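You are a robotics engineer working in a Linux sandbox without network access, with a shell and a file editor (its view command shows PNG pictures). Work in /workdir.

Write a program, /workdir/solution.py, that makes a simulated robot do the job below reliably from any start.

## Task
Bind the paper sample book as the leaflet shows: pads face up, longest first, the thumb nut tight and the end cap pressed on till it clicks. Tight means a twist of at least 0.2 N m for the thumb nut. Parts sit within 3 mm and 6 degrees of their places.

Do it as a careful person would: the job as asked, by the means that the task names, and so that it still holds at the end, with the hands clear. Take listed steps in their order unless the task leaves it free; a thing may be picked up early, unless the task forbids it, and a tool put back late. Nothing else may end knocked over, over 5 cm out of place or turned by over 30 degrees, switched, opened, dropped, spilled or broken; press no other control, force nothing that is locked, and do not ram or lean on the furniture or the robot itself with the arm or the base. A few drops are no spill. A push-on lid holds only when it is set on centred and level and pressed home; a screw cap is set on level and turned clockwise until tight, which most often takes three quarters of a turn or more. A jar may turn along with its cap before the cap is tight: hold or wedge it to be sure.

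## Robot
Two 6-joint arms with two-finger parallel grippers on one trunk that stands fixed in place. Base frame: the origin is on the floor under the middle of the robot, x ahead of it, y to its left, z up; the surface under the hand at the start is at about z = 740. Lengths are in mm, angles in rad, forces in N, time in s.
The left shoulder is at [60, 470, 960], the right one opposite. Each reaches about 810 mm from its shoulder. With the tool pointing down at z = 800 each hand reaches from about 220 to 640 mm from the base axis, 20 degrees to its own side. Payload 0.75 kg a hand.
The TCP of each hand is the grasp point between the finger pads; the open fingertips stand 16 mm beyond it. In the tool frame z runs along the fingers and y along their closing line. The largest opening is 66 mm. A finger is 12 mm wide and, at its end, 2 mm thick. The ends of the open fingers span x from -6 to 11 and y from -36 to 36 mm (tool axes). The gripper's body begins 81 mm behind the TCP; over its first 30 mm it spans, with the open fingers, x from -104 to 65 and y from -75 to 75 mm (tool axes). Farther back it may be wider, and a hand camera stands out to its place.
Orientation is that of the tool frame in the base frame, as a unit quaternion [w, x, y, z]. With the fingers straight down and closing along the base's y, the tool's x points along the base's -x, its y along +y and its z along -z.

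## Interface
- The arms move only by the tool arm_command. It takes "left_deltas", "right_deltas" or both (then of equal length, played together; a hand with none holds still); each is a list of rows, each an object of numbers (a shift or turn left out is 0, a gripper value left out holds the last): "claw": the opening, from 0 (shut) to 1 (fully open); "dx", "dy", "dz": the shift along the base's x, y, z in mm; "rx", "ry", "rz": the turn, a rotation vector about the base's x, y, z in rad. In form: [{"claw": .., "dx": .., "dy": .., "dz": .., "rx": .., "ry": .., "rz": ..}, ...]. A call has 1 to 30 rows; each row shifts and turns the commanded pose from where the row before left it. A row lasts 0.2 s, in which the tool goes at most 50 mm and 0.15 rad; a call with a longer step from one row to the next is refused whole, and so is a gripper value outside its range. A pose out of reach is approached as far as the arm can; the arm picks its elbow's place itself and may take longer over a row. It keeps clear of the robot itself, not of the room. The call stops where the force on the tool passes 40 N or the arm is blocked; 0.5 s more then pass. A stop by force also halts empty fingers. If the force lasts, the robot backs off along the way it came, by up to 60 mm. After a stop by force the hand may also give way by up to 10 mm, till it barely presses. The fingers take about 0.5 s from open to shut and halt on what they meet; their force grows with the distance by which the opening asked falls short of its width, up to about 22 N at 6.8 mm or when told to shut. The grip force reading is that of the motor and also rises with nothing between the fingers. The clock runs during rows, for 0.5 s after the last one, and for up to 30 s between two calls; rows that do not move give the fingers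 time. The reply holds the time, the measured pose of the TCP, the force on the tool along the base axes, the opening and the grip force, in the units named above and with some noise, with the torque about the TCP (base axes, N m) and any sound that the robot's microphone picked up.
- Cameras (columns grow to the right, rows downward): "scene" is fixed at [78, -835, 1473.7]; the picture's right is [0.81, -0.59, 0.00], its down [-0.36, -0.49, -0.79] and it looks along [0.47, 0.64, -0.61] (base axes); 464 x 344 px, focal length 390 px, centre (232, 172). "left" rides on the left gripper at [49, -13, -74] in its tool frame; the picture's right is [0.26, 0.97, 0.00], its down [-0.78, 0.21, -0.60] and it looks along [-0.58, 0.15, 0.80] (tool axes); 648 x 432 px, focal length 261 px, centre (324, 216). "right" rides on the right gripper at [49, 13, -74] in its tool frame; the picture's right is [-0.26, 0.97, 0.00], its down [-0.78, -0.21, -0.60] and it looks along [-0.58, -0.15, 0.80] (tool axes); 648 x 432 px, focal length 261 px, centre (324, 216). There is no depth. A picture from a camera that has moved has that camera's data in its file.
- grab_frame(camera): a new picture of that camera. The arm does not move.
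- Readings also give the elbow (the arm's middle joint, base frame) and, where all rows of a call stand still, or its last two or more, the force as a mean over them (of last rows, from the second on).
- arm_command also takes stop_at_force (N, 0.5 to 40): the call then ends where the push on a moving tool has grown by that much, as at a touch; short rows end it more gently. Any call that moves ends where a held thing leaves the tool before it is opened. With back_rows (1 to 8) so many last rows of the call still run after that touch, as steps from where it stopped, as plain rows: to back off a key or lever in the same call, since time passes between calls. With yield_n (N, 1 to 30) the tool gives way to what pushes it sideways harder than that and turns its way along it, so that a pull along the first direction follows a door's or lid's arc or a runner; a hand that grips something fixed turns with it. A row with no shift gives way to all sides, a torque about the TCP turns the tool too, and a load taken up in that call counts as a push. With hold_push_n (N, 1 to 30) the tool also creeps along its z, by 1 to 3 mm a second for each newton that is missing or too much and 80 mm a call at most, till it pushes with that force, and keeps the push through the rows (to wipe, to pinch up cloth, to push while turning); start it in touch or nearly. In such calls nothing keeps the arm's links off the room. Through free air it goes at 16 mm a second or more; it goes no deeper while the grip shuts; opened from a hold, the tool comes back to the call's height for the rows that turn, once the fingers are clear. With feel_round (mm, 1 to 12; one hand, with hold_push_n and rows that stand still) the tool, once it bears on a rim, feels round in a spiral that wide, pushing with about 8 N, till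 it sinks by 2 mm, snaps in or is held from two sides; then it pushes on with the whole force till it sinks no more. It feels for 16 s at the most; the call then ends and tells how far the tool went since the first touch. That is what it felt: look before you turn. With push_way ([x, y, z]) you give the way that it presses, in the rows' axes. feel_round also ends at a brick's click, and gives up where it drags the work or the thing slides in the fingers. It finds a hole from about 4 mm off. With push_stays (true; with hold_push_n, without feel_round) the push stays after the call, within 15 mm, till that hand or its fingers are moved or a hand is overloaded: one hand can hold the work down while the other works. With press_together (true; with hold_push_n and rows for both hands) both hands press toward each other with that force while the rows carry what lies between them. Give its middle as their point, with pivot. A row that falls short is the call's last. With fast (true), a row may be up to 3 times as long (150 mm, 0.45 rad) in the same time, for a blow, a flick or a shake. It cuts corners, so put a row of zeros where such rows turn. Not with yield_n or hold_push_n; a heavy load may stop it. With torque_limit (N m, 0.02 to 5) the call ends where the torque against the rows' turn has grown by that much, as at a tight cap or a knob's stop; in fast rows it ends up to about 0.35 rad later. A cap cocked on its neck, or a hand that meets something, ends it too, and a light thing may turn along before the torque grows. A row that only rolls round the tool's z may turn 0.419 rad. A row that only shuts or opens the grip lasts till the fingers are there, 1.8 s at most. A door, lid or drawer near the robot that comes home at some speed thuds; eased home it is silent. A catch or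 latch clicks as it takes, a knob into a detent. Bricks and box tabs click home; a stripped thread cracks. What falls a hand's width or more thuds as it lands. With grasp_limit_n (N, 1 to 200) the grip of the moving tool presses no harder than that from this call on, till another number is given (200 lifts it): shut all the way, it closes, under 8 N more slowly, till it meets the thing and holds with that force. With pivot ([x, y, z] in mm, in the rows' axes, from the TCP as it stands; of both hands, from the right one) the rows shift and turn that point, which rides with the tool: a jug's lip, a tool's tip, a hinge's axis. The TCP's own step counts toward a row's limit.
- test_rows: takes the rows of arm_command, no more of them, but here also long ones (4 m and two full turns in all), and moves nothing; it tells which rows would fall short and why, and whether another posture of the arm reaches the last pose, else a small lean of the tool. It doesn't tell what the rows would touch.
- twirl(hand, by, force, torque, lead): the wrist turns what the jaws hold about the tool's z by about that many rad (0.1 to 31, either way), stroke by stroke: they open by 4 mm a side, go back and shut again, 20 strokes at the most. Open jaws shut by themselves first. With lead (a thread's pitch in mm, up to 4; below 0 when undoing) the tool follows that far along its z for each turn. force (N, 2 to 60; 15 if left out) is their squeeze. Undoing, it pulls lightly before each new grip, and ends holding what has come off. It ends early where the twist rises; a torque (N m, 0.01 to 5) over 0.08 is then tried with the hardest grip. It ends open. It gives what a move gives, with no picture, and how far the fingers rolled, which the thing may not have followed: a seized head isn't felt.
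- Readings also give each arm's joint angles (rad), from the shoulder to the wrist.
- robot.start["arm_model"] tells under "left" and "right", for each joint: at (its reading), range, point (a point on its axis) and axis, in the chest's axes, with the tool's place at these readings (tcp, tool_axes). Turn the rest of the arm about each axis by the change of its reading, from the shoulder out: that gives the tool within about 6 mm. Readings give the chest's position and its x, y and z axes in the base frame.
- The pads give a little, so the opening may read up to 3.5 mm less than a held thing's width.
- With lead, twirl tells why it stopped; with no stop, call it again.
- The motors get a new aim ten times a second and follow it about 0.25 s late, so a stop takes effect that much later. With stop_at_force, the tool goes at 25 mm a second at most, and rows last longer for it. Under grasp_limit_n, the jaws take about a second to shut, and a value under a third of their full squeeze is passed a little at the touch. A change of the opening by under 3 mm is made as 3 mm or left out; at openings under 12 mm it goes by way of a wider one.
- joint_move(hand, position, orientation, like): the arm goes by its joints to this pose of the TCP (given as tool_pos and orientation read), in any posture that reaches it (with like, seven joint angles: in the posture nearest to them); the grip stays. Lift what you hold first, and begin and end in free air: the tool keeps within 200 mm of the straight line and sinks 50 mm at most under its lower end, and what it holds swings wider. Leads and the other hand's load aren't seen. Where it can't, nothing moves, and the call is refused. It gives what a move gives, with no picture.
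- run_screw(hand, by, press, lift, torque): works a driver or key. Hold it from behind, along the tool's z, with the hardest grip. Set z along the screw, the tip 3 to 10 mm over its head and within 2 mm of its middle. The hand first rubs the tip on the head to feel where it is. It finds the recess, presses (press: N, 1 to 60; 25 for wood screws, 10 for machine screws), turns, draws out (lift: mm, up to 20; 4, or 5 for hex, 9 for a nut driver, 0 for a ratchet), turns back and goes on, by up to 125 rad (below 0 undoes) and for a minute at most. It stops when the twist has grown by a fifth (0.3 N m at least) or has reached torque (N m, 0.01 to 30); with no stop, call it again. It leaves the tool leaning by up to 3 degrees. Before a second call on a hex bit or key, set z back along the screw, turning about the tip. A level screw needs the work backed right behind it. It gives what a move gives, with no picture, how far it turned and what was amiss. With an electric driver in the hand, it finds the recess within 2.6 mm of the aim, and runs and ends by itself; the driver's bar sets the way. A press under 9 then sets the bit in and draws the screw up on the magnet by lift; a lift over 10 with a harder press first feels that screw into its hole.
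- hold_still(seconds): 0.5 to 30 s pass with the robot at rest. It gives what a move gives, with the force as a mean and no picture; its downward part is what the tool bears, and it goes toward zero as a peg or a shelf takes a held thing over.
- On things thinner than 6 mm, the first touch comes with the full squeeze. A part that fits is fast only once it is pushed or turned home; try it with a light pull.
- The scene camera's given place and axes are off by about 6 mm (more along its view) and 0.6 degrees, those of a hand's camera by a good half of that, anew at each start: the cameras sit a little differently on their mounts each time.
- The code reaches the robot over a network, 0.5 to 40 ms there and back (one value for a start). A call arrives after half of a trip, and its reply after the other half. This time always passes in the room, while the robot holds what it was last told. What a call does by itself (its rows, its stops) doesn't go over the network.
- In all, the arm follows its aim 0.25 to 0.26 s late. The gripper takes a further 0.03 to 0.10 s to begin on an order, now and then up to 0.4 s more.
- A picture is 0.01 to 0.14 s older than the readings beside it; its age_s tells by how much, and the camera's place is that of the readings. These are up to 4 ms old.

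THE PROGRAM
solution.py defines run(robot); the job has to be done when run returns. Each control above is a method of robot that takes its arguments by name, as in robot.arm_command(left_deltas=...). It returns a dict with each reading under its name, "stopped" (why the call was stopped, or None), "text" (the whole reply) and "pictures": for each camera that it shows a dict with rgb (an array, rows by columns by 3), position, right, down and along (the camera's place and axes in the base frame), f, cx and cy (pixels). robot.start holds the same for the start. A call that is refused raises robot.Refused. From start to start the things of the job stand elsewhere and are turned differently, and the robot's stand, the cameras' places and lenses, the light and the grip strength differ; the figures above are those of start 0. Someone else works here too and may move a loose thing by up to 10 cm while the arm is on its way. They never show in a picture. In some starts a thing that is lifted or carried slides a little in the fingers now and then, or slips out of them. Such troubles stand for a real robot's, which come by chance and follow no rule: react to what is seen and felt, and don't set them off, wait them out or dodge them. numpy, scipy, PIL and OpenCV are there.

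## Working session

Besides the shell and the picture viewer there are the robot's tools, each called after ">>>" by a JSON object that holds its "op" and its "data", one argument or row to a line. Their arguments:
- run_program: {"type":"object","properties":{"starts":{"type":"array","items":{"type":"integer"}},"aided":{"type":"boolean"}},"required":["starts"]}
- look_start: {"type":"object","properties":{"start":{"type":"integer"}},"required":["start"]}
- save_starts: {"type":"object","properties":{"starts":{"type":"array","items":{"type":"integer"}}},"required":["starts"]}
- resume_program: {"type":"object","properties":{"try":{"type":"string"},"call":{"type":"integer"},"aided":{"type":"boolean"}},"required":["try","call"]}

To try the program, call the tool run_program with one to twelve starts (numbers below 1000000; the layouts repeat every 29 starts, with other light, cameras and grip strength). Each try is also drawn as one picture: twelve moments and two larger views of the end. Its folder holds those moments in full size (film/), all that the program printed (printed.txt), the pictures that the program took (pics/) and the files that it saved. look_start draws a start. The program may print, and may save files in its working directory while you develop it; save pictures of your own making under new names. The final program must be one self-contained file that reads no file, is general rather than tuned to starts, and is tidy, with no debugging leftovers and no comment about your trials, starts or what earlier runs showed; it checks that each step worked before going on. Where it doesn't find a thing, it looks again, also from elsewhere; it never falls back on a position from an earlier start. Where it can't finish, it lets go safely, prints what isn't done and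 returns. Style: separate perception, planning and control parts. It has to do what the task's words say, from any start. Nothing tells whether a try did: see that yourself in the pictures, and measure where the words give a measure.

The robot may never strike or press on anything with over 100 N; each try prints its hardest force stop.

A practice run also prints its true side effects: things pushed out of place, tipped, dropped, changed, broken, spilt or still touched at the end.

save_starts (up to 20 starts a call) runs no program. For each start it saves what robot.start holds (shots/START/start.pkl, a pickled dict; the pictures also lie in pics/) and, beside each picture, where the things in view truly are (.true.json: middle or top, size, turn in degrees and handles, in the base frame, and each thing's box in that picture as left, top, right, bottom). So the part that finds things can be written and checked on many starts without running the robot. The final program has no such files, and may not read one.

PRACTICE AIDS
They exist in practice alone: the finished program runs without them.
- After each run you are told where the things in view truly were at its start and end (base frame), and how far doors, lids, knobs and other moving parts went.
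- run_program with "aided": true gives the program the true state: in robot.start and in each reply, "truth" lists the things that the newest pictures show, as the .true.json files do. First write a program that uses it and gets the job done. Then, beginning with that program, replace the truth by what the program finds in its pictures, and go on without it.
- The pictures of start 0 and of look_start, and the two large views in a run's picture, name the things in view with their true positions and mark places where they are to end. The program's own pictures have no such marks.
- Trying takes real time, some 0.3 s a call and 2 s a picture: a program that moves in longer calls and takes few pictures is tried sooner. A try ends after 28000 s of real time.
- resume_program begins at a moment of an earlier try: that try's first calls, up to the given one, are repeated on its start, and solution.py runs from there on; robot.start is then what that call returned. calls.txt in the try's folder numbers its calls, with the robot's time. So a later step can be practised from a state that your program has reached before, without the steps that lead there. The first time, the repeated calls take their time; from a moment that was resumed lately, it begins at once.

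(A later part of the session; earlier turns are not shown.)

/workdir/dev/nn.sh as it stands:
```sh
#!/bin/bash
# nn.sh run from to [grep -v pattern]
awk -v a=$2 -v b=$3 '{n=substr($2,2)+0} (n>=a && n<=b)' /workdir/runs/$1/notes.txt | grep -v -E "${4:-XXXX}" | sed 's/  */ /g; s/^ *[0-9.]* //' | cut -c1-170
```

>>> {"op": "run_program", "data": {
  "starts": [34,36,41,39,33,42,43,44,45,46,48,139],
  "aided": true
}}

```text
start 34: the program ran to its end; ended at 1197 s after 911 calls; force stops 0; side effects: none; picture: runs/038_start34/film.png
truly, at the start (base frame, mm): sample book stand middle [420.0, -56.0, 797.0], turned 18.0 degrees; white sample pad middle [572.0, 114.0, 755.0], turned -91.0 degrees; pink sample pad middle [660.0, -265.0, 755.0], turned -102.0 degrees; yellow sample pad middle [492.0, -241.0, 755.0], turned -96.0 degrees; blue sample pad middle [657.0, 108.0, 755.0], turned -96.0 degrees; green sample pad middle [488.0, 120.0, 755.0], turned -91.0 degrees; orange sample pad middle [576.0, -253.0, 755.0], turned -102.0 degrees; purple sample pad middle [486.0, 259.0, 755.0], turned -88.0 degrees; cream sample pad middle [602.0, -459.0, 755.0], turned -97.0 degrees; red sample pad middle [656.0, 259.0, 755.0], turned -87.0 degrees; cover board middle [571.0, 259.0, 754.0], turned -87.0 degrees; clamp plate middle [768.0, -468.0, 755.0], turned 30.0 degrees; thumb nut middle [393.0, 55.0, 747.0], turned -43.0 degrees; end cap middle [661.0, -66.0, 748.0], turned -118.0 degrees; green quoin middle [555.0, 790.0, 750.0], turned -95.0 degrees; red quoin middle [551.0, 870.0, 750.0], turned -85.0 degrees
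truly, at the end (base frame, mm): sample book stand middle [420.0, -56.0, 797.0], turned 17.0 degrees; white sample pad middle [421.0, -56.0, 757.0], turned 17.0 degrees; pink sample pad middle [415.0, -58.0, 764.0], turned 17.0 degrees; yellow sample pad middle [410.0, -59.0, 771.0], turned 16.0 degrees; blue sample pad middle [405.0, -60.0, 778.0], turned 18.0 degrees; green sample pad middle [399.0, -62.0, 785.0], turned 17.0 degrees; orange sample pad middle [393.0, -63.0, 792.0], turned 18.0 degrees; purple sample pad middle [389.0, -66.0, 799.0], turned 17.0 degrees; cream sample pad middle [384.0, -66.0, 806.0], turned 18.0 degrees; red sample pad middle [379.0, -68.0, 813.0], turned 17.0 degrees; cover board middle [373.0, -70.0, 819.0], turned 18.0 degrees; clamp plate middle [367.0, -72.0, 825.0], turned -163.0 degrees; thumb nut middle [353.0, -77.0, 835.0], turned -123.0 degrees; end cap middle [353.0, -77.0, 853.0], turned 81.0 degrees; slat rest middle [626.0, -560.0, 746.0], turned -100.0 degrees
The book is bound.
cpu 111

start 36: the program ran to its end; ended at 1013 s after 762 calls; force stops 0; side effects: none; picture: runs/038_start36/film.png
truly, at the start (base frame, mm): sample book stand middle [483.0, -128.0, 797.0], turned -92.0 degrees; white sample pad middle [544.0, 98.0, 755.0], turned -73.0 degrees; pink sample pad middle [583.0, -330.0, 755.0], turned -99.0 degrees; yellow sample pad middle [413.0, -317.0, 755.0], turned -93.0 degrees; blue sample pad middle [627.0, 118.0, 755.0], turned -78.0 degrees; green sample pad middle [462.0, 78.0, 755.0], turned -73.0 degrees; orange sample pad middle [498.0, -323.0, 755.0], turned -99.0 degrees; purple sample pad middle [367.0, 282.0, 755.0], turned -98.0 degrees; cream sample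 pad middle [452.0, -482.0, 755.0], turned -94.0 degrees; red sample pad middle [534.0, 251.0, 755.0], turned -97.0 degrees; cover board middle [451.0, 267.0, 754.0], turned -97.0 degrees; clamp plate middle [553.0, -638.0, 743.0], turned 160.0 degrees; thumb nut middle [595.0, -183.0, 747.0], turned 69.0 degrees; slat rest middle [544.0, 98.0, 746.0], turned -76.0 degrees; slat rest middle [451.0, 267.0, 746.0], turned -100.0 degrees; slat rest middle [498.0, -323.0, 746.0], turned -95.0 degrees
truly, at the end (base frame, mm): sample book stand middle [459.0, -158.0, 797.0], turned -86.0 degrees; white sample pad middle [459.0, -158.0, 757.0], turned -86.0 degrees; pink sample pad middle [459.0, -152.0, 764.0], turned -87.0 degrees; yellow sample pad middle [458.0, -148.0, 771.0], turned -87.0 degrees; blue sample pad middle [458.0, -141.0, 778.0], turned -87.0 degrees; green sample pad middle [457.0, -136.0, 785.0], turned -87.0 degrees; orange sample pad middle [457.0, -131.0, 792.0], turned -87.0 degrees; purple sample pad middle [457.0, -125.0, 799.0], turned -87.0 degrees; cream sample pad middle [457.0, -119.0, 806.0], turned -87.0 degrees; cover board middle [456.0, -109.0, 819.0], turned -87.0 degrees; slat rest middle [537.0, -485.0, 746.0], turned -92.0 degrees; slat rest middle [498.0, -323.0, 746.0], turned -95.0 degrees; slat rest middle [451.0, 267.0, 746.0], turned -100.0 degrees; green quoin middle [555.0, 740.0, 750.0], turned -95.0 degrees
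The book is bound.
cpu 74

start 41: the program ran to its end; ended at 1203 s after 883 calls; force stops 0; side effects: none; picture: runs/038_start41/film.png
truly, at the start (base frame, mm): sample book stand middle [393.0, -106.0, 797.0], turned 147.0 degrees; white sample pad middle [460.0, 87.0, 755.0], turned -77.0 degrees; pink sample pad middle [619.0, -344.0, 755.0], turned -111.0 degrees; yellow sample pad middle [457.0, -294.0, 755.0], turned -105.0 degrees; blue sample pad middle [544.0, 102.0, 755.0], turned -82.0 degrees; green sample pad middle [377.0, 73.0, 755.0], turned -77.0 degrees; orange sample pad middle [538.0, -319.0, 755.0], turned -111.0 degrees; purple sample pad middle [500.0, 268.0, 755.0], turned -62.0 degrees; cream sample pad middle [598.0, -549.0, 755.0], turned -76.0 degrees; red sample pad middle [654.0, 342.0, 755.0], turned -61.0 degrees; cover board middle [577.0, 305.0, 754.0], turned -61.0 degrees; clamp plate middle [779.0, -485.0, 753.0], turned -9.0 degrees; thumb nut middle [675.0, -130.0, 747.0], turned -30.0 degrees; end cap middle [350.0, -446.0, 748.0], turned 140.0 degrees; slat rest middle [460.0, 87.0, 746.0], turned -80.0 degrees; slat rest middle [538.0, -319.0, 746.0], turned -107.0 degrees
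truly, at the end (base frame, mm): sample book stand middle [389.0, -114.0, 797.0], turned 141.0 degrees; white sample pad middle [390.0, -113.0, 757.0], turned 141.0 degrees; pink sample pad middle [393.0, -118.0, 764.0], turned 141.0 degrees; yellow sample pad middle [398.0, -121.0, 771.0], turned 141.0 degrees; blue sample pad middle [401.0, -124.0, 778.0], turned 141.0 degrees; green sample pad middle [406.0, -127.0, 785.0], turned 141.0 degrees; orange sample pad middle [410.0, -131.0, 792.0], turned 141.0 degrees; purple sample pad middle [415.0, -134.0, 799.0], turned 141.0 degrees; cream sample pad middle [419.0, -137.0, 806.0], turned 141.0 degrees; red sample pad middle [423.0, -141.0, 813.0], turned 141.0 degrees; cover board middle [428.0, -144.0, 819.0], turned 141.0 degrees; clamp plate middle [433.0, -148.0, 825.0], turned 141.0 degrees; thumb nut middle [444.0, -158.0, 835.0], turned 161.0 degrees; end cap middle [444.0, -158.0, 853.0], turned 161.0 degrees; slat rest middle [538.0, -319.0, 746.0], turned -107.0 degrees; slat rest middle [625.0, -490.0, 746.0], turned -68.0 degrees
The book is bound.
cpu 79

start 39: the program ran to its end; ended at 886 s after 689 calls; force stops 3, the hardest at 40 N; side effects: none; picture: runs/038_start39/film.png
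truly, at the start (base frame, mm): sample book stand middle [350.0, -144.0, 797.0], turned -96.0 degrees; white sample pad middle [476.0, 30.0, 755.0], turned -96.0 degrees; pink sample pad middle [604.0, -354.0, 755.0], turned -99.0 degrees; yellow sample pad middle [435.0, -338.0, 755.0], turned -93.0 degrees; blue sample pad middle [560.0, 17.0, 755.0], turned -101.0 degrees; green sample pad middle [392.0, 44.0, 755.0], turned -96.0 degrees; orange sample pad middle [519.0, -346.0, 755.0], turned -99.0 degrees; purple sample pad middle [526.0, 204.0, 755.0], turned -93.0 degrees; cream sample pad middle [490.0, -540.0, 755.0], turned -112.0 degrees; red sample pad middle [695.0, 191.0, 755.0], turned -92.0 degrees; cover board middle [610.0, 198.0, 754.0], turned -92.0 degrees; clamp plate middle [572.0, -175.0, 743.0], turned -113.0 degrees; thumb nut middle [628.0, -86.0, 747.0], turned 166.0 degrees; end cap middle [570.0, -80.0, 748.0], turned 113.0 degrees; slat rest middle [476.0, 30.0, 746.0], turned -99.0 degrees; slat rest middle [519.0, -346.0, 746.0], turned -95.0 degrees
truly, at the end (base frame, mm): sample book stand middle [340.0, -147.0, 797.0], turned -91.0 degrees; white sample pad middle [340.0, -146.0, 757.0], turned -91.0 degrees; pink sample pad middle [341.0, -141.0, 764.0], turned -91.0 degrees; yellow sample pad middle [342.0, -135.0, 771.0], turned -90.0 degrees; blue sample pad middle [341.0, -130.0, 778.0], turned -91.0 degrees; green sample pad middle [341.0, -124.0, 785.0], turned -91.0 degrees; orange sample pad middle [341.0, -119.0, 792.0], turned -90.0 degrees; purple sample pad middle [341.0, -114.0, 799.0], turned -92.0 degrees; cream sample pad middle [341.0, -108.0, 806.0], turned -91.0 degrees; red sample pad middle [341.0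, -103.0, 813.0], turned -92.0 degrees; cover board middle [341.0, -98.0, 819.0], turned -92.0 degrees; clamp plate middle [341.0, -90.0, 825.0], turned -91.0 degrees; thumb nut middle [342.0, -77.0, 835.0], turned -164.0 degrees; end cap middle [342.0, -77.0, 853.0], turned 7.0 degrees; slat rest middle [519.0, -346.0, 746.0], turned -95.0 degrees; slat rest middle [570.0, -569.0, 746.0], turned -110.0 degrees
The book is bound.
cpu 59

start 33: the program ran to its end; ended at 952 s after 545 calls; force stops 0; side effects: none; picture: runs/038_start33/film.png
truly, at the start (base frame, mm): sample book stand middle [434.0, -246.0, 797.0], turned 173.0 degrees; white sample pad middle [473.0, 44.0, 755.0], turned -116.0 degrees; pink sample pad middle [671.0, -423.0, 755.0], turned -93.0 degrees; yellow sample pad middle [501.0, -426.0, 755.0], turned -87.0 degrees; blue sample pad middle [548.0, 3.0, 755.0], turned -121.0 degrees; green sample pad middle [399.0, 85.0, 755.0], turned -116.0 degrees; orange sample pad middle [586.0, -425.0, 755.0], turned -93.0 degrees; purple sample pad middle [391.0, 224.0, 755.0], turned -89.0 degrees; cream sample pad middle [449.0, -596.0, 755.0], turned -105.0 degrees; red sample pad middle [561.0, 220.0, 755.0], turned -88.0 degrees; cover board middle [476.0, 222.0, 754.0], turned -88.0 degrees; clamp plate middle [323.0, -481.0, 743.0], turned -46.0 degrees; thumb nut middle [624.0, -147.0, 747.0], turned -17.0 degrees; end cap middle [584.0, -210.0, 748.0], turned 112.0 degrees; slat rest middle [473.0, 44.0, 746.0], turned -119.0 degrees; slat rest middle [476.0, 222.0, 746.0], turned -91.0 degrees
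truly, at the end (base frame, mm): sample book stand middle [434.0, -246.0, 797.0], turned 173.0 degrees; white sample pad middle [434.0, -246.0, 757.0], turned 174.0 degrees; pink sample pad middle [440.0, -247.0, 764.0], turned 173.0 degrees; yellow sample pad middle [446.0, -247.0, 771.0], turned 173.0 degrees; blue sample pad middle [451.0, -248.0, 778.0], turned 173.0 degrees; green sample pad middle [457.0, -248.0, 785.0], turned 173.0 degrees; orange sample pad middle [462.0, -249.0, 792.0], turned 173.0 degrees; purple sample pad middle [467.0, -251.0, 799.0], turned 174.0 degrees; cream sample pad middle [449.0, -596.0, 755.0], turned -105.0 degrees; red sample pad middle [561.0, 220.0, 755.0], turned -88.0 degrees; cover board middle [476.0, 222.0, 754.0], turned -88.0 degrees; clamp plate middle [323.0, -481.0, 743.0], turned -46.0 degrees; thumb nut middle [624.0, -147.0, 747.0], turned -17.0 degrees; end cap middle [584.0, -210.0, 748.0], turned 112.0 degrees; slat rest middle [532.0, -615.0, 746.0], turned -103.0 degrees; slat rest middle [586.0, -424.0, 746.0], turned -89.0 degrees
Stopped, because the cream pad is nowhere to be seen. Not done: cream pad, red pad, cover board, clamp plate, thumb nut, end cap.
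cpu 464

start 42: the program ran to its end; ended at 1053 s after 774 calls; force stops 1, the hardest at 40 N; side effects: none; picture: runs/038_start42/film.png
truly, at the start (base frame, mm): sample book stand middle [513.0, -78.0, 797.0], turned -9.0 degrees; white sample pad middle [482.0, 90.0, 755.0], turned -91.0 degrees; pink sample pad middle [599.0, -334.0, 755.0], turned -89.0 degrees; yellow sample pad middle [430.0, -348.0, 755.0], turned -83.0 degrees; blue sample pad middle [567.0, 85.0, 755.0], turned -96.0 degrees; green sample pad middle [398.0, 96.0, 755.0], turned -91.0 degrees; orange sample pad middle [515.0, -341.0, 755.0], turned -89.0 degrees; purple sample pad middle [555.0, 264.0, 755.0], turned -92.0 degrees; cream sample pad middle [446.0, -595.0, 755.0], turned -76.0 degrees; red sample pad middle [724.0, 253.0, 755.0], turned -91.0 degrees; cover board middle [640.0, 258.0, 754.0], turned -91.0 degrees; clamp plate middle [609.0, -524.0, 755.0], turned 138.0 degrees; thumb nut middle [692.0, -185.0, 747.0], turned 65.0 degrees; end cap middle [524.0, -469.0, 748.0], turned 61.0 degrees; slat rest middle [482.0, 90.0, 746.0], turned -94.0 degrees; slat rest middle [515.0, -341.0, 746.0], turned -85.0 degrees
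truly, at the end (base frame, mm): sample book stand middle [508.0, -79.0, 797.0], turned -6.0 degrees; white sample pad middle [508.0, -79.0, 757.0], turned -6.0 degrees; pink sample pad middle [503.0, -79.0, 764.0], turned -6.0 degrees; yellow sample pad middle [497.0, -78.0, 771.0], turned -6.0 degrees; blue sample pad middle [492.0, -78.0, 778.0], turned -6.0 degrees; green sample pad middle [487.0, -77.0, 785.0], turned -6.0 degrees; orange sample pad middle [481.0, -76.0, 792.0], turned -6.0 degrees; purple sample pad middle [476.0, -76.0, 799.0], turned -5.0 degrees; cream sample pad middle [470.0, -75.0, 806.0], turned -5.0 degrees; red sample pad middle [465.0, -74.0, 813.0], turned -5.0 degrees; cover board middle [460.0, -75.0, 819.0], turned -6.0 degrees; clamp plate middle [453.0, -73.0, 825.0], turned 174.0 degrees; thumb nut middle [439.0, -72.0, 835.0], turned 10.0 degrees; end cap middle [439.0, -72.0, 853.0], turned -173.0 degrees; slat rest middle [527.0, -571.0, 746.0], turned -74.0 degrees; slat rest middle [515.0, -341.0, 746.0], turned -85.0 degrees
The book is bound.
cpu 69

start 43: the program ran to its end; ended at 1157 s after 873 calls; force stops 0; side effects: none; picture: runs/038_start43/film.png
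truly, at the start (base frame, mm): sample book stand middle [526.0, -144.0, 797.0], turned 4.0 degrees; white sample pad middle [547.0, 119.0, 755.0], turned -78.0 degrees; pink sample pad middle [674.0, -276.0, 755.0], turned -92.0 degrees; yellow sample pad middle [504.0, -283.0, 755.0], turned -86.0 degrees; blue sample pad middle [631.0, 133.0, 755.0], turned -83.0 degrees; green sample pad middle [463.0, 105.0, 755.0], turned -78.0 degrees; orange sample pad middle [589.0, -279.0, 755.0], turned -92.0 degrees; purple sample pad middle [537.0, 280.0, 755.0], turned -84.0 degrees; cream sample pad middle [525.0, -557.0, 755.0], turned -58.0 degrees; red sample pad middle [707.0, 293.0, 755.0], turned -83.0 degrees; cover board middle [622.0, 287.0, 754.0], turned -83.0 degrees; clamp plate middle [304.0, -330.0, 743.0], turned 28.0 degrees; thumb nut middle [555.0, -40.0, 747.0], turned 8.0 degrees; end cap middle [362.0, -110.0, 748.0], turned -139.0 degrees; slat rest middle [547.0, 119.0, 746.0], turned -81.0 degrees; slat rest middle [589.0, -279.0, 746.0], turned -88.0 degrees
truly, at the end (base frame, mm): sample book stand middle [378.0, -179.0, 797.0], turned 9.0 degrees; white sample pad middle [378.0, -178.0, 757.0], turned 10.0 degrees; pink sample pad middle [373.0, -178.0, 764.0], turned 10.0 degrees; yellow sample pad middle [367.0, -180.0, 771.0], turned 10.0 degrees; blue sample pad middle [361.0, -181.0, 778.0], turned 10.0 degrees; green sample pad middle [357.0, -181.0, 785.0], turned 10.0 degrees; orange sample pad middle [350.0, -182.0, 792.0], turned 11.0 degrees; purple sample pad middle [345.0, -183.0, 799.0], turned 10.0 degrees; cream sample pad middle [340.0, -184.0, 806.0], turned 10.0 degrees; red sample pad middle [335.0, -185.0,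 813.0], turned 9.0 degrees; cover board middle [330.0, -187.0, 819.0], turned 10.0 degrees; clamp plate middle [322.0, -187.0, 825.0], turned -171.0 degrees; thumb nut middle [309.0, -190.0, 835.0], turned 136.0 degrees; slat rest middle [596.0, -510.0, 746.0], turned -56.0 degrees; slat rest middle [589.0, -279.0, 746.0], turned -88.0 degrees
The book is bound.
cpu 91

start 44: the program ran to its end; ended at 922 s after 700 calls; force stops 1, the hardest at 40 N; side effects: none; picture: runs/038_start44/film.png
truly, at the start (base frame, mm): sample book stand middle [373.0, -104.0, 797.0], turned 15.0 degrees; white sample pad middle [518.0, 83.0, 755.0], turned -109.0 degrees; pink sample pad middle [633.0, -339.0, 755.0], turned -93.0 degrees; yellow sample pad middle [463.0, -341.0, 755.0], turned -87.0 degrees; blue sample pad middle [597.0, 50.0, 755.0], turned -114.0 degrees; green sample pad middle [440.0, 115.0, 755.0], turned -109.0 degrees; orange sample pad middle [548.0, -340.0, 755.0], turned -93.0 degrees; purple sample pad middle [527.0, 322.0, 755.0], turned -112.0 degrees; cream sample pad middle [498.0, -521.0, 755.0], turned -101.0 degrees; red sample pad middle [681.0, 252.0, 755.0], turned -111.0 degrees; cover board middle [604.0, 287.0, 754.0], turned -111.0 degrees; clamp plate middle [347.0, -499.0, 743.0], turned -13.0 degrees; thumb nut middle [676.0, -219.0, 747.0], turned -158.0 degrees; end cap middle [402.0, -193.0, 748.0], turned -79.0 degrees; slat rest middle [518.0, 83.0, 746.0], turned -112.0 degrees
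truly, at the end (base frame, mm): sample book stand middle [367.0, -107.0, 797.0], turned 18.0 degrees; white sample pad middle [368.0, -107.0, 757.0], turned 17.0 degrees; pink sample pad middle [362.0, -108.0, 764.0], turned 18.0 degrees; yellow sample pad middle [357.0, -111.0, 771.0], turned 18.0 degrees; blue sample pad middle [351.0, -113.0, 778.0], turned 18.0 degrees; green sample pad middle [346.0, -114.0, 785.0], turned 18.0 degrees; orange sample pad middle [341.0, -115.0, 792.0], turned 18.0 degrees; purple sample pad middle [336.0, -118.0, 799.0], turned 18.0 degrees; cream sample pad middle [331.0, -118.0, 806.0], turned 18.0 degrees; red sample pad middle [326.0, -120.0, 813.0], turned 18.0 degrees; cover board middle [321.0, -122.0, 819.0], turned 18.0 degrees; clamp plate middle [314.0, -124.0, 825.0], turned -163.0 degrees; thumb nut middle [301.0, -128.0, 835.0], turned -115.0 degrees; end cap middle [301.0, -128.0, 853.0], turned -67.0 degrees; slat rest middle [585.0, -536.0, 746.0], turned -99.0 degrees; slat rest middle [548.0, -340.0, 746.0], turned -89.0 degrees
The book is bound.
cpu 61

start 45: the program ran to its end; ended at 895 s after 685 calls; force stops 0; side effects: none; picture: runs/038_start45/film.png
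truly, at the start (base frame, mm): sample book stand middle [459.0, -233.0, 797.0], turned -162.0 degrees; white sample pad middle [508.0, -61.0, 755.0], turned -84.0 degrees; pink sample pad middle [615.0, -406.0, 755.0], turned -93.0 degrees; yellow sample pad middle [445.0, -409.0, 755.0], turned -87.0 degrees; blue sample pad middle [593.0, -56.0, 755.0], turned -89.0 degrees; green sample pad middle [423.0, -65.0, 755.0], turned -84.0 degrees; orange sample pad middle [530.0, -407.0, 755.0], turned -93.0 degrees; purple sample pad middle [485.0, 200.0, 755.0], turned -85.0 degrees; cream sample pad middle [546.0, -615.0, 755.0], turned -71.0 degrees; red sample pad middle [654.0, 209.0, 755.0], turned -84.0 degrees; cover board middle [569.0, 205.0, 754.0], turned -84.0 degrees; clamp plate middle [443.0, -669.0, 743.0], turned 23.0 degrees; thumb nut middle [427.0, 68.0, 747.0], turned 69.0 degrees; end cap middle [364.0, -436.0, 748.0], turned 77.0 degrees; slat rest middle [530.0, -407.0, 746.0], turned -89.0 degrees; slat rest middle [508.0, -61.0, 746.0], turned -87.0 degrees
truly, at the end (base frame, mm): sample book stand middle [459.0, -238.0, 797.0], turned -164.0 degrees; white sample pad middle [459.0, -238.0, 757.0], turned -165.0 degrees; pink sample pad middle [465.0, -236.0, 764.0], turned -164.0 degrees; yellow sample pad middle [470.0, -235.0, 771.0], turned -164.0 degrees; blue sample pad middle [474.0, -233.0, 778.0], turned -164.0 degrees; green sample pad middle [480.0, -232.0, 785.0], turned -164.0 degrees; orange sample pad middle [486.0, -230.0, 792.0], turned -165.0 degrees; purple sample pad middle [491.0, -228.0, 799.0], turned -165.0 degrees; cream sample pad middle [496.0, -226.0, 806.0], turned -167.0 degrees; red sample pad middle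 [502.0, -226.0, 813.0], turned -164.0 degrees; cover board middle [506.0, -224.0, 819.0], turned -164.0 degrees; clamp plate middle [513.0, -223.0, 825.0], turned 15.0 degrees; thumb nut middle [526.0, -219.0, 835.0], turned 60.0 degrees; slat rest middle [530.0, -407.0, 746.0], turned -89.0 degrees; slat rest middle [625.0, -584.0, 746.0], turned -69.0 degrees
The book is bound.
cpu 61

start 46: the program ran to its end; ended at 957 s after 750 calls; force stops 0; side effects: none; picture: runs/038_start46/film.png
truly, at the start (base frame, mm): sample book stand middle [572.0, -164.0, 797.0], turned -6.0 degrees; white sample pad middle [502.0, 45.0, 755.0], turned -84.0 degrees; pink sample pad middle [672.0, -395.0, 755.0], turned -94.0 degrees; yellow sample pad middle [502.0, -395.0, 755.0], turned -88.0 degrees; blue sample pad middle [586.0, 50.0, 755.0], turned -89.0 degrees; green sample pad middle [417.0, 40.0, 755.0], turned -84.0 degrees; orange sample pad middle [587.0, -395.0, 755.0], turned -94.0 degrees; purple sample pad middle [411.0, 212.0, 755.0], turned -88.0 degrees; cream sample pad middle [571.0, -551.0, 755.0], turned -89.0 degrees; red sample pad middle [581.0, 212.0, 755.0], turned -87.0 degrees; cover board middle [496.0, 212.0, 754.0], turned -87.0 degrees; clamp plate middle [329.0, -308.0, 743.0], turned 178.0 degrees; thumb nut middle [445.0, -121.0, 747.0], turned 174.0 degrees; end cap middle [367.0, -443.0, 748.0], turned -78.0 degrees; slat rest middle [502.0, 45.0, 746.0], turned -87.0 degrees; slat rest middle [496.0, 212.0, 746.0], turned -90.0 degrees
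truly, at the end (base frame, mm): sample book stand middle [565.0, -168.0, 797.0], turned -2.0 degrees; white sample pad middle [565.0, -169.0, 757.0], turned -2.0 degrees; pink sample pad middle [560.0, -167.0, 764.0], turned -2.0 degrees; yellow sample pad middle [554.0, -168.0, 771.0], turned -1.0 degrees; blue sample pad middle [548.0, -168.0, 778.0], turned -2.0 degrees; green sample pad middle [543.0, -167.0, 785.0], turned -2.0 degrees; orange sample pad middle [537.0, -168.0, 792.0], turned -2.0 degrees; purple sample pad middle [533.0, -167.0, 799.0], turned -2.0 degrees; cream sample pad middle [527.0, -167.0, 806.0], turned -2.0 degrees; red sample pad middle [521.0, -167.0, 813.0], turned -2.0 degrees; cover board middle [516.0, -167.0, 819.0], turned -2.0 degrees; clamp plate middle [509.0, -167.0, 825.0], turned -2.0 degrees; thumb nut middle [495.0, -166.0, 835.0], turned 124.0 degrees; end cap middle [495.0, -166.0, 853.0], turned 27.0 degrees; slat rest middle [587.0, -395.0, 746.0], turned -90.0 degrees; green quoin middle [555.0, 690.0, 750.0], turned -95.0 degrees
The book is bound.
cpu 67

start 48: the program ran to its end; ended at 1023 s after 786 calls; force stops 6, the hardest at 40 N; side effects: none; picture: runs/038_start48/film.png
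truly, at the start (base frame, mm): sample book stand middle [414.0, -15.0, 797.0], turned -101.0 degrees; white sample pad middle [587.0, 185.0, 755.0], turned -87.0 degrees; pink sample pad middle [568.0, -269.0, 755.0], turned -91.0 degrees; yellow sample pad middle [398.0, -276.0, 755.0], turned -85.0 degrees; blue sample pad middle [672.0, 185.0, 755.0], turned -92.0 degrees; green sample pad middle [502.0, 185.0, 755.0], turned -87.0 degrees; orange sample pad middle [483.0, -273.0, 755.0], turned -91.0 degrees; purple sample pad middle [533.0, 393.0, 755.0], turned -101.0 degrees; cream sample pad middle [495.0, -506.0, 755.0], turned -59.0 degrees; red sample pad middle [699.0, 356.0, 755.0], turned -100.0 degrees; cover board middle [616.0, 374.0, 754.0], turned -100.0 degrees; clamp plate middle [561.0, -101.0, 743.0], turned -87.0 degrees; thumb nut middle [528.0, 66.0, 747.0], turned -52.0 degrees; end cap middle [533.0, -29.0, 748.0], turned 131.0 degrees; slat rest middle [587.0, 185.0, 746.0], turned -90.0 degrees; slat rest middle [483.0, -273.0, 746.0], turned -87.0 degrees
truly, at the end (base frame, mm): sample book stand middle [407.0, 0.0, 797.0], turned -107.0 degrees; white sample pad middle [406.0, 0.0, 757.0], turned -107.0 degrees; pink sample pad middle [408.0, 6.0, 764.0], turned -107.0 degrees; yellow sample pad middle [408.0, 11.0, 771.0], turned -110.0 degrees; blue sample pad middle [411.0, 16.0, 778.0], turned -107.0 degrees; green sample pad middle [413.0, 21.0, 785.0], turned -107.0 degrees; orange sample pad middle [415.0, 26.0, 792.0], turned -107.0 degrees; purple sample pad middle [416.0, 31.0, 799.0], turned -107.0 degrees; cream sample pad middle [417.0, 37.0, 806.0], turned -109.0 degrees; red sample pad middle [420.0, 41.0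, 813.0], turned -106.0 degrees; cover board middle [420.0, 46.0, 819.0], turned -107.0 degrees; clamp plate middle [423.0, 54.0, 825.0], turned 73.0 degrees; thumb nut middle [427.0, 67.0, 835.0], turned 1.0 degrees; end cap middle [427.0, 67.0, 853.0], turned 146.0 degrees; slat rest middle [565.0, -460.0, 746.0], turned -57.0 degrees; slat rest middle [483.0, -269.0, 746.0], turned -89.0 degrees
The book is bound.
cpu 67

start 139: the program ran to its end; ended at 1073 s after 817 calls; force stops 0; side effects: none; picture: runs/038_start139/film.png
truly, at the start (base frame, mm): sample book stand middle [426.0, -155.0, 797.0], turned 48.0 degrees; white sample pad middle [534.0, 75.0, 755.0], turned -98.0 degrees; pink sample pad middle [663.0, -376.0, 755.0], turned -97.0 degrees; yellow sample pad middle [494.0, -367.0, 755.0], turned -91.0 degrees; blue sample pad middle [617.0, 59.0, 755.0], turned -103.0 degrees; green sample pad middle [450.0, 92.0, 755.0], turned -98.0 degrees; orange sample pad middle [578.0, -372.0, 755.0], turned -97.0 degrees; purple sample pad middle [505.0, 243.0, 755.0], turned -90.0 degrees; cream sample pad middle [407.0, -542.0, 755.0], turned -84.0 degrees; red sample pad middle [675.0, 237.0, 755.0], turned -89.0 degrees; cover board middle [590.0, 240.0, 754.0], turned -89.0 degrees; clamp plate middle [599.0, -246.0, 743.0], turned 144.0 degrees; thumb nut middle [699.0, -257.0, 747.0], turned 20.0 degrees; slat rest middle [534.0, 75.0, 746.0], turned -101.0 degrees; slat rest middle [578.0, -372.0, 746.0], turned -93.0 degrees; slat rest middle [491.0, -530.0, 746.0], turned -82.0 degrees
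truly, at the end (base frame, mm): sample book stand middle [422.0, -157.0, 797.0], turned 47.0 degrees; white sample pad middle [423.0, -157.0, 757.0], turned 47.0 degrees; pink sample pad middle [418.0, -161.0, 764.0], turned 47.0 degrees; yellow sample pad middle [414.0, -165.0, 771.0], turned 47.0 degrees; blue sample pad middle [411.0, -169.0, 778.0], turned 47.0 degrees; green sample pad middle [408.0, -173.0, 785.0], turned 47.0 degrees; orange sample pad middle [404.0, -178.0, 792.0], turned 47.0 degrees; purple sample pad middle [401.0, -181.0, 799.0], turned 47.0 degrees; cream sample pad middle [397.0, -186.0, 806.0], turned 47.0 degrees; red sample pad middle [392.0, -190.0, 813.0], turned 47.0 degrees; cover board middle [389.0, -194.0, 819.0], turned 47.0 degrees; clamp plate middle [385.0, -199.0, 825.0], turned 47.0 degrees; thumb nut middle [375.0, -208.0, 835.0], turned -9.0 degrees; end cap middle [375.0, -208.0, 853.0], turned 82.0 degrees; slat rest middle [491.0, -530.0, 746.0], turned -82.0 degrees; slat rest middle [578.0, -371.0, 746.0], turned -93.0 degrees
The book is bound.
cpu 81
```

```bash
cd /workdir/dev; python3 sm.py 038 | cut -c1-900
```

```text
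038_start33 945.0 BAD cream[-18.8 345.6 -51.5]y82.0t0.0 red[ -25.1 -478.   -58.5]y99.0t0.0 cover[  64.5 -469.6  -65.5]y99.0t0.0 ... Stopped, because the cream pad is nowhere to be seen. Not done: cream pad, red pad, cover board, clamp plate, thumb nut, end cap. | cpu 464
     whi#85:gripF; whi#94:pick3; pin#125:pull; pin#148:slid2mm4deg; yel#209:check_seatF; cre#402:sweep; cre#450:sweep; cre#497:sweep
038_start34 1195.2 OK The book is bound. | cpu 111
     whi#91:miss95; whi#91:feel_round; blu#190:pull; blu#258:miss68; blu#258:feel_round; cre#414:joint_move stopped (right hand): the held thing left the tool; the commanded pose is now; cre#414:recover; red#453:pull; cov#555:slid1mm6deg; cla#583:gripF; cla#596: stopped in row 5 (right hand): the held thing left the tool; the commanded p; cla#596:recover; cla#603:pull; cla#620:pull; cla#644:pull; cla#667:pick3; cla#693:pick4; thu#767:miss95; thu#767:feel_round; thu#769:slid3mm0deg
038_start36 1010.9 OK The book is bound. | cpu 74
     whi#50:drag_stand; whi#60:T stand[ 482. -129.  797.  -92.    0.]->[ 463. -154.  797.  -87.    0.]; pin#130:slid0mm5deg; gre#240: stopped in row 5 (left hand): the held thing left the tool; the commanded po; gre#240:recover; gre#269:pick3; cov#496:miss95; cov#496:feel_round; cla#525:slid1mm60deg; cla#531:slid2mm60deg; cla#531:miss95; cla#531:feel_round; cla#533:gripF; cla#533:miss95; cla#540:slid3mm16deg; thu#599:miss95; thu#599:feel_round; thu#601:slid3mm0deg
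038_start39 884.3 OK The book is bound. | cpu 59
     pin#106:miss95; pin#106:feel_round; gre#223:miss68; gre#223:feel_round; pur#291:miss68; pur#291:feel_round; pur#293:miss68; red#357:T cover[402. 335. 756.  90.   0.]->[401. 336. 744.  90.   1.]; red#364:pull; red#395:joint_move stopped (left hand): the force on the tool passed its limit at 40 N (the read; red#398:joint_move stopped (left hand): the force on the tool passed its limit at 40 N (the read; cla#479:miss68; cla#479:feel_round
038_start41 1200.8 OK The book is bound. | cpu 79
     whi#91:miss95; whi#91:feel_round; gre#261:miss95; gre#261:feel_round; cre#382:miss95; cre#382:feel_round; red#450:miss95; red#450:feel_round; cov#509:miss95; cov#509:feel_round; cla#528:pull; cla#552:gripF; cla#572:slid3mm29deg; cla#579:slid4mm46deg; cla#589:pick3; cla#605:miss95; cla#605:feel_round
038_start42 1050.9 OK The book is bound. | cpu 69
     pin#128:miss68; pin#128:feel_round; blu#220:miss95; blu#220:feel_round; cre#392:miss95; cre#392:feel_round; red#425: stopped in row 1 (left hand): the force on the tool passed its limit at 40 N; red#432:pull; red#472:pick3; cov#529:miss68; cov#529:feel_round; cla#566:miss68; cla#566:feel_round; cla#568:miss68; cla#572:miss68; cla#572:feel_round; cla#574:miss68; cla#578:miss68; cla#578:feel_round; cla#580:miss68
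038_start43 1154.7 BAD blue[-0.4  0.7 -0.5]y1.0t180.0 The book is bound. | cpu 91
     whi#96:miss68; whi#96:feel_round; pin#129:T orange[ 411. -432.  756.  -60.    1.]->[ 408. -431.  744.  -60.    0.]; pin#136:pull; blu#232:T green[463. 105. 755. -78.   0.]->[374. -15. 753. -18.  11.]; blu#232:T thumb[555. -40. 747.   8.   0.]->[554. -47. 747.  21.   0.]; blu#233:T green[374. -15. 753. -18.  11.]->[389. -60. 751.   9.  14.]; blu#235:gripF; blu#253:T green[389. -60. 751.   9.  13.]->[392. -70. 743.   8.   0.]; gre#285:sweep; gre#334:pick3; gre#348:slid1mm6deg; red#498:pull; red#529:slid6mm0deg; red#537:pick3; cov#586:miss95; cov#586:feel_round; thu#640:drag_stand; thu#647:T stand[ 526. -143.  797.    4.    0.]->[ 386. -176.  797.    8.    0.]; thu#648:T stand[ 386. -176.  797.    8.    0.]->[ 379. -177.  797.    8.    0.]; end#824:miss95; end#824:feel_round; end#826:gripF; end#832:set_aside
038_start44 920.3 OK The book is bound. | cpu 61
     ora#271:miss95; ora#271:feel_round; red#385:T cover[307.  78. 755. -89.   0.]->[308.  79. 745. -90.   0.]; red#391:pull; red#429: stopped in row 1 (left hand): the force on the tool passed its limit at 40 N; red#441:pick3; cov#487:miss95; cov#487:feel_round; cov#489:slid4mm2deg
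038_start45 892.6 OK The book is bound. | cpu 61
     whi#77:miss68; whi#77:feel_round; blu#157:pull; ora#260:miss68; ora#260:feel_round; pur#312:miss95; pur#312:feel_round; red#359:pull
038_start46 954.6 OK The book is bound. | cpu 67
     pin#123:T orange[ 325. -148.  755.  120.    0.]->[ 326. -148.  746.  120.    0.]; pin#130:pull; blu#262:miss68; blu#262:feel_round; gre#307:pick3; gre#322:miss95; gre#322:feel_round
038_start48 1020.8 OK The book is bound. | cpu 67
     blu#147:pull; blu#192:miss68; blu#192:feel_round; ora#259:miss68; ora#259:feel_round; ora#261:miss68; ora#265:miss68; ora#265:feel_round; ora#267:miss68; ora#271:miss68; ora#271:feel_round; ora#273:miss68; ora#277:miss68; ora#277:feel_round; ora#279:miss68; ora#283:miss68; ora#283:feel_round; ora#285:miss68; ora#289:miss68; ora#289:feel_round; ora#291:miss68; ora#291:set_aside; ora#313:joint_move stopped (right hand): the held thing left the tool; the commanded pose is now; ora#313:recover; ora#320:pick3; pur#374:miss68; pur#374:feel_round; cre#397:slid0mm4deg; red#432:T cover[ 404.  476.  755. -120.    0.]->[ 402.  476.  743. -120.    0.]; red#438:pull; red#480:miss68; red#480:feel_round; cla#571:miss95; cla#571:feel_round
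038_start139 1071.2 OK The book is bound. | cpu 81
     whi#63:slid5mm1deg; whi#83:slid1mm5deg; blu#183:pull; pur#359:slid0mm8deg; red#425:slid4mm1deg; red#427:T cover[338. -27. 751. -90.   0.]->[338. -26. 743. -90.   0.]; red#434:pull; red#464:slid7mm1deg; red#472:pick3; red#483:slid1mm7deg; cla#568:slid9mm42deg; cla#568:miss68; cla#568:set_aside; cla#572:slid11mm43deg; cla#606:miss95; cla#606:feel_round
```

```bash
cd /workdir/dev; ./nn.sh 038_start43 218 285 'turn \[' | head -130
```

```text
#219 < move L (610.9,180.9,819.4 y-60.0 s17.2) [ 1.04 -0.94 0.18 -0.36 -0.08 -0.03] [1.00 -0.50 5.40]
#220 < observe l blue sh0.76 sc1.00 sp0.02 mk1.00 (619.3,189.1,752.0 y-82.4 s0.0)
#220 < inspect pic
#220 < observe l purple sh1.00 sc1.00 sp0.01 mk1.00 (527.7,319.6,752.0 y-83.4 s0.0)
#223 < move L (617.8,200.2,808.6 y-82.3 s22.9) [-0.02 0.58 -2.07 0.08 0.13 -0.31] [-26.10 8.40 1.70]
#224 < observe l blue sh0.61 sc1.00 sp0.02 mk1.00 (619.3,189.1,752.0 y-82.4 s0.0)
#224 < approach route[left c11.7 x6 lean23 turn180 w48 (332.0,66.5,740.0 y90.0 s0.0)]
#224 > pick L blue x6 lean23 turn180 w48
#225 < move L (619.4,188.2,780.0 y-82.4 s22.9) [-0.77 0.95 -0.89 -0. 0.07 0.05] [-15.90 6.90 3.70]
#226 < move L (619.8,185.5,773.6 y-82.4 s22.9) [-1.13 1.22 -2.73 0.09 0.38 0.05] [-28.50 11.10 4.20]
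#227 < move L (620.2,182.8,767.1 y-82.4 s22.9) [ 0.56 0.78 -2.72 0.06 0.21 0.16] [-29.30 11.30 3.50]
#228 < set_opening L 0.00 47.20
#229 T blue [631. 132. 756. -83. 0.] -> [630. 134. 781. -83. 1.]
#229 < move L (621.2,183.0,799.2 y-82.2 s22.7) [-1.51 2.27 -9.07 0.64 1.04 0.18] [-3.30 0.40 -7.80]
#230 grip True [ 1.27 0.19 -0.02 0.04 -0.6 -0.85] tip [13.29 0.01 -1.32]
#230 < pick True
#230 > put_down L (332.0,66.5,740.0 y90.0 s0.0)
#231 T blue [630. 134. 781. -83. 1.] -> [617. 143. 862. -82. 18.]
#232 T blue [617. 143. 862. -82. 18.] -> [336. 58. 811. -95. 111.]
#232 T green [463. 105. 755. -78. 0.] -> [374. -15. 753. -18. 11.]
#232 T thumb [555. -40. 747. 8. 0.] -> [554. -47. 747. 21. 0.]
#233 T blue [336. 58. 811. -95. 111.] -> [343. 12. 767. -89. 160.]
#233 T green [374. -15. 753. -18. 11.] -> [389. -60. 751. 9. 14.]
#234 T blue [343. 12. 767. -89. 160.] -> [339. 14. 758. -89. 168.]
#234 < move L (332.1,71.7,787.1 y91.0 s22.1) [ 1. -2.13 0.88 -0.19 0.04 0. ] [0.80 -0.80 4.10]
#235 grip False [0. 0. 0. 0. 0. 0.] tip [13.29 0.01 -1.32]
#236 T blue [339. 14. 758. -89. 168.] -> [339. 13. 745. -89. 179.]
#236 < move L (332.1,71.7,762.1 y91.0 s22.1) [ 0.9 -1.52 0.28 -0.04 0.1 -0.16] [2.10 -4.30 5.50]
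#237 < move L (332.1,71.7,752.4 y91.0 s22.1) [ 0.88 -1.56 7.15 0.01 -0.16 -0.25] [4.90 -9.90 14.30]
#239 < move L (333.4,53.2,798.5 y91.0 s22.0) [-1.42 1.71 -5.08 0.6 0.25 0.42] [-2.10 4.30 -7.00]
#240 > approach R blue route[right c2.4 x3 lean-11 turn-0 w48 ] True
#240 > inspect R blue (332.9,67.7,764.8 y-90.2 s11.5)
#243 < move R (333.0,77.3,817.6 y-90.0 s17.2) [ 0.2 -0. 0.79 -0.02 -0.12 -0. ] [-1.10 -3.20 4.20]
#244 < observe r blue sh0.36 sc1.00 sp0.04 mk1.00 (332.6,68.2,740.0 y-89.4 s0.0)
#244 < inspect pic
#247 < observe r blue sh1.00 sc0.81 sp0.03 mk1.00 (332.8,68.0,740.0 y-89.4 s0.0)
#247 < approach route[right c0.3 x8 lean11 turn-0 w48 ]
#247 > pick R blue x8 lean11 turn-0 w48
#248 < move R (333.0,57.2,769.2 y90.6 s11.5) [-1.84 0.12 -1.18 -0.24 -0.27 0.23] [-10.30 -19.70 4.80]
#249 < move R (332.9,58.6,762.4 y90.6 s11.5) [ 0.9 0.01 -0.7 0.13 0.04 -0.25] [-11.50 -19.60 4.00]
#250 < move R (332.9,60.0,755.5 y90.6 s11.5) [ 1.97 0.5 1.03 0.13 -0.02 0.08] [-8.00 -15.90 4.10]
#252 < set_opening R 0.00 47.60
#253 T blue [340. 12. 744. -90. 180.] -> [342. 14. 778. -90. 180.]
#253 T green [389. -60. 751. 9. 13.] -> [392. -70. 743. 8. 0.]
#253 < move R (334.8,60.5,790.4 y90.8 s11.4) [ 1.3 1.01 0.34 0.18 -0.31 0.21] [8.90 15.40 -8.20]
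#254 grip True [ 0.03 -0.03 -0.14 0.08 -0. -0.53] tip [1.98 0.05 0.88]
#254 < pick True
#254 > aim R
#255 T blue [341. 14. 778. -90. 180.] -> [340. 14. 916. -90. 180.]
#256 T blue [340. 14. 916. -90. 180.] -> [ 530. -164. 917. 4. 180.]
#257 T blue [ 530. -164. 917. 4. 180.] -> [ 532. -162. 892. 4. 179.]
#258 T blue [ 532. -162. 892. 4. 179.] -> [ 531. -164. 879. 4. 180.]
#258 < move R (480.6,-164.5,891.5 y-175.2 s11.4) [ 0.65 -1.38 -0.2 -0.07 0.21 0.22] [-0.70 -1.10 4.50]
#259 grip True [ 0.17 0.03 -0.13 -0.08 -0.06 -0.06] tip [1.81 0.02 1.01]
#259 < observe r stand sh0.38 sc1.00 sp0.04 mk0.97 (452.0,-146.9,753.9 y4.2 s0.0)
#259 < aim True
#260 T blue [ 531. -164. 879. 4. 180.] -> [ 511. -144. 865. 4. 179.]
#260 < move R (460.4,-145.5,877.6 y-175.0 s10.7) [ 0.77 0.18 0.14 0.06 0.23 -0.04] [24.30 17.50 -1.10]
#261 T blue [ 511. -144. 865. 4. 179.] -> [ 509. -144. 865. 4. 179.]
#262 T blue [ 509. -144. 865. 4. 179.] -> [ 511. -145. 866. 4. 179.]
#262 < line_up [ 2.07 0.46 108.75 0.45 -0.55 -0.03]
#263 T blue [ 511. -145. 866. 4. 179.] -> [ 510. -145. 852. 4. 180.]
#264 grip True [ 0.02 0.03 -0.16 0.05 0.01 -0.04] tip [ 1.79 -0. 1.16]
#264 < observe r stand sh0.28 sc1.00 sp0.03 mk0.00 (451.9,-146.8,753.9 y4.1 s0.0)
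#264 < reached 95.50 True [ 0.28 -0.46 95.52 -0.1 0.55 -0.12]
#265 T blue [ 510. -145. 852. 4. 180.] -> [ 510. -145. 842. 4. 180.]
#265 < move R (459.2,-146.1,855.8 y-175.1 s11.5) [ 1.05 -0.21 -0.96 0.04 0.01 0.26] [4.10 2.50 5.20]
#265 > thread R
#266 T blue [ 510. -145. 842. 4. 180.] -> [ 509. -145. 833. 4. 180.]
#266 < move R (459.2,-146.1,846.8 y-175.1 s11.5) [-0.06 0.23 -0.47 0.06 0.11 -0.05] [4.00 2.00 5.20]
#267 T blue [ 509. -145. 833. 4. 180.] -> [ 510. -145. 822. 4. 180.]
#267 < move R (459.2,-146.1,835.8 y-175.1 s11.5) [ 0.26 -0.31 -0.94 -0.04 -0.1 -0.06] [2.90 1.50 5.30]
#268 grip True [ 0.01 -0. -0.01 -0. 0. 0.02] tip [ 1.78 -0. 1.18]
#268 < observe r stand sh0.27 sc1.00 sp0.07 mk0.88 (451.7,-146.7,753.9 y4.2 s0.0)
#268 < reached 68.50 True [ 0.51 -0.45 65.45 -0.01 -0.14 -0.05]
#269 T blue [ 510. -145. 822. 4. 180.] -> [ 509. -145. 779. 4. 180.]
#269 < move R (459.0,-146.0,792.3 y-175.1 s11.5) [-0.15 -0.23 -0.69 0. 0. 0.15] [3.10 0.40 8.00]
#269 < thread True
#271 < move R (458.5,-146.0,890.0 y-174.9 s11.6) [ 0.75 0.06 2.25 0.18 -0.37 0.32] [0.80 0.00 -8.40]
#271 > check_seat R blue
#274 < observe r stand sh1.00 sc1.00 sp0.03 mk0.96 (451.7,-146.7,753.9 y4.1 s0.0)
#274 < on_stand blue [-0.71 -0.12 23.27 -0.5 0.09 0.16]
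#274 < check_seat True
#274 checkpoint green
#274 > bind green
#276 > approach L green route[left c10.8 x43 lean11 turn180 w48 (332.0,24.0,740.0 y90.0 s0.0)] True
#276 > inspect L green (457.3,113.3,767.5 y-77.4 s11.5)
#278 < move L (455.3,122.0,811.6 y-77.4 s11.5) [ 1.22 0.47 0.24 -0.1 -0.23 0.04] [-12.20 10.10 3.20]
#284 < move L (433.7,96.9,928.8 y-150.0 s0.0) [ 0.67 0.42 2.95 -0.22 -0.18 0.2 ] [-5.20 6.60 2.00]
#285 > sweep [green] 0.00
```

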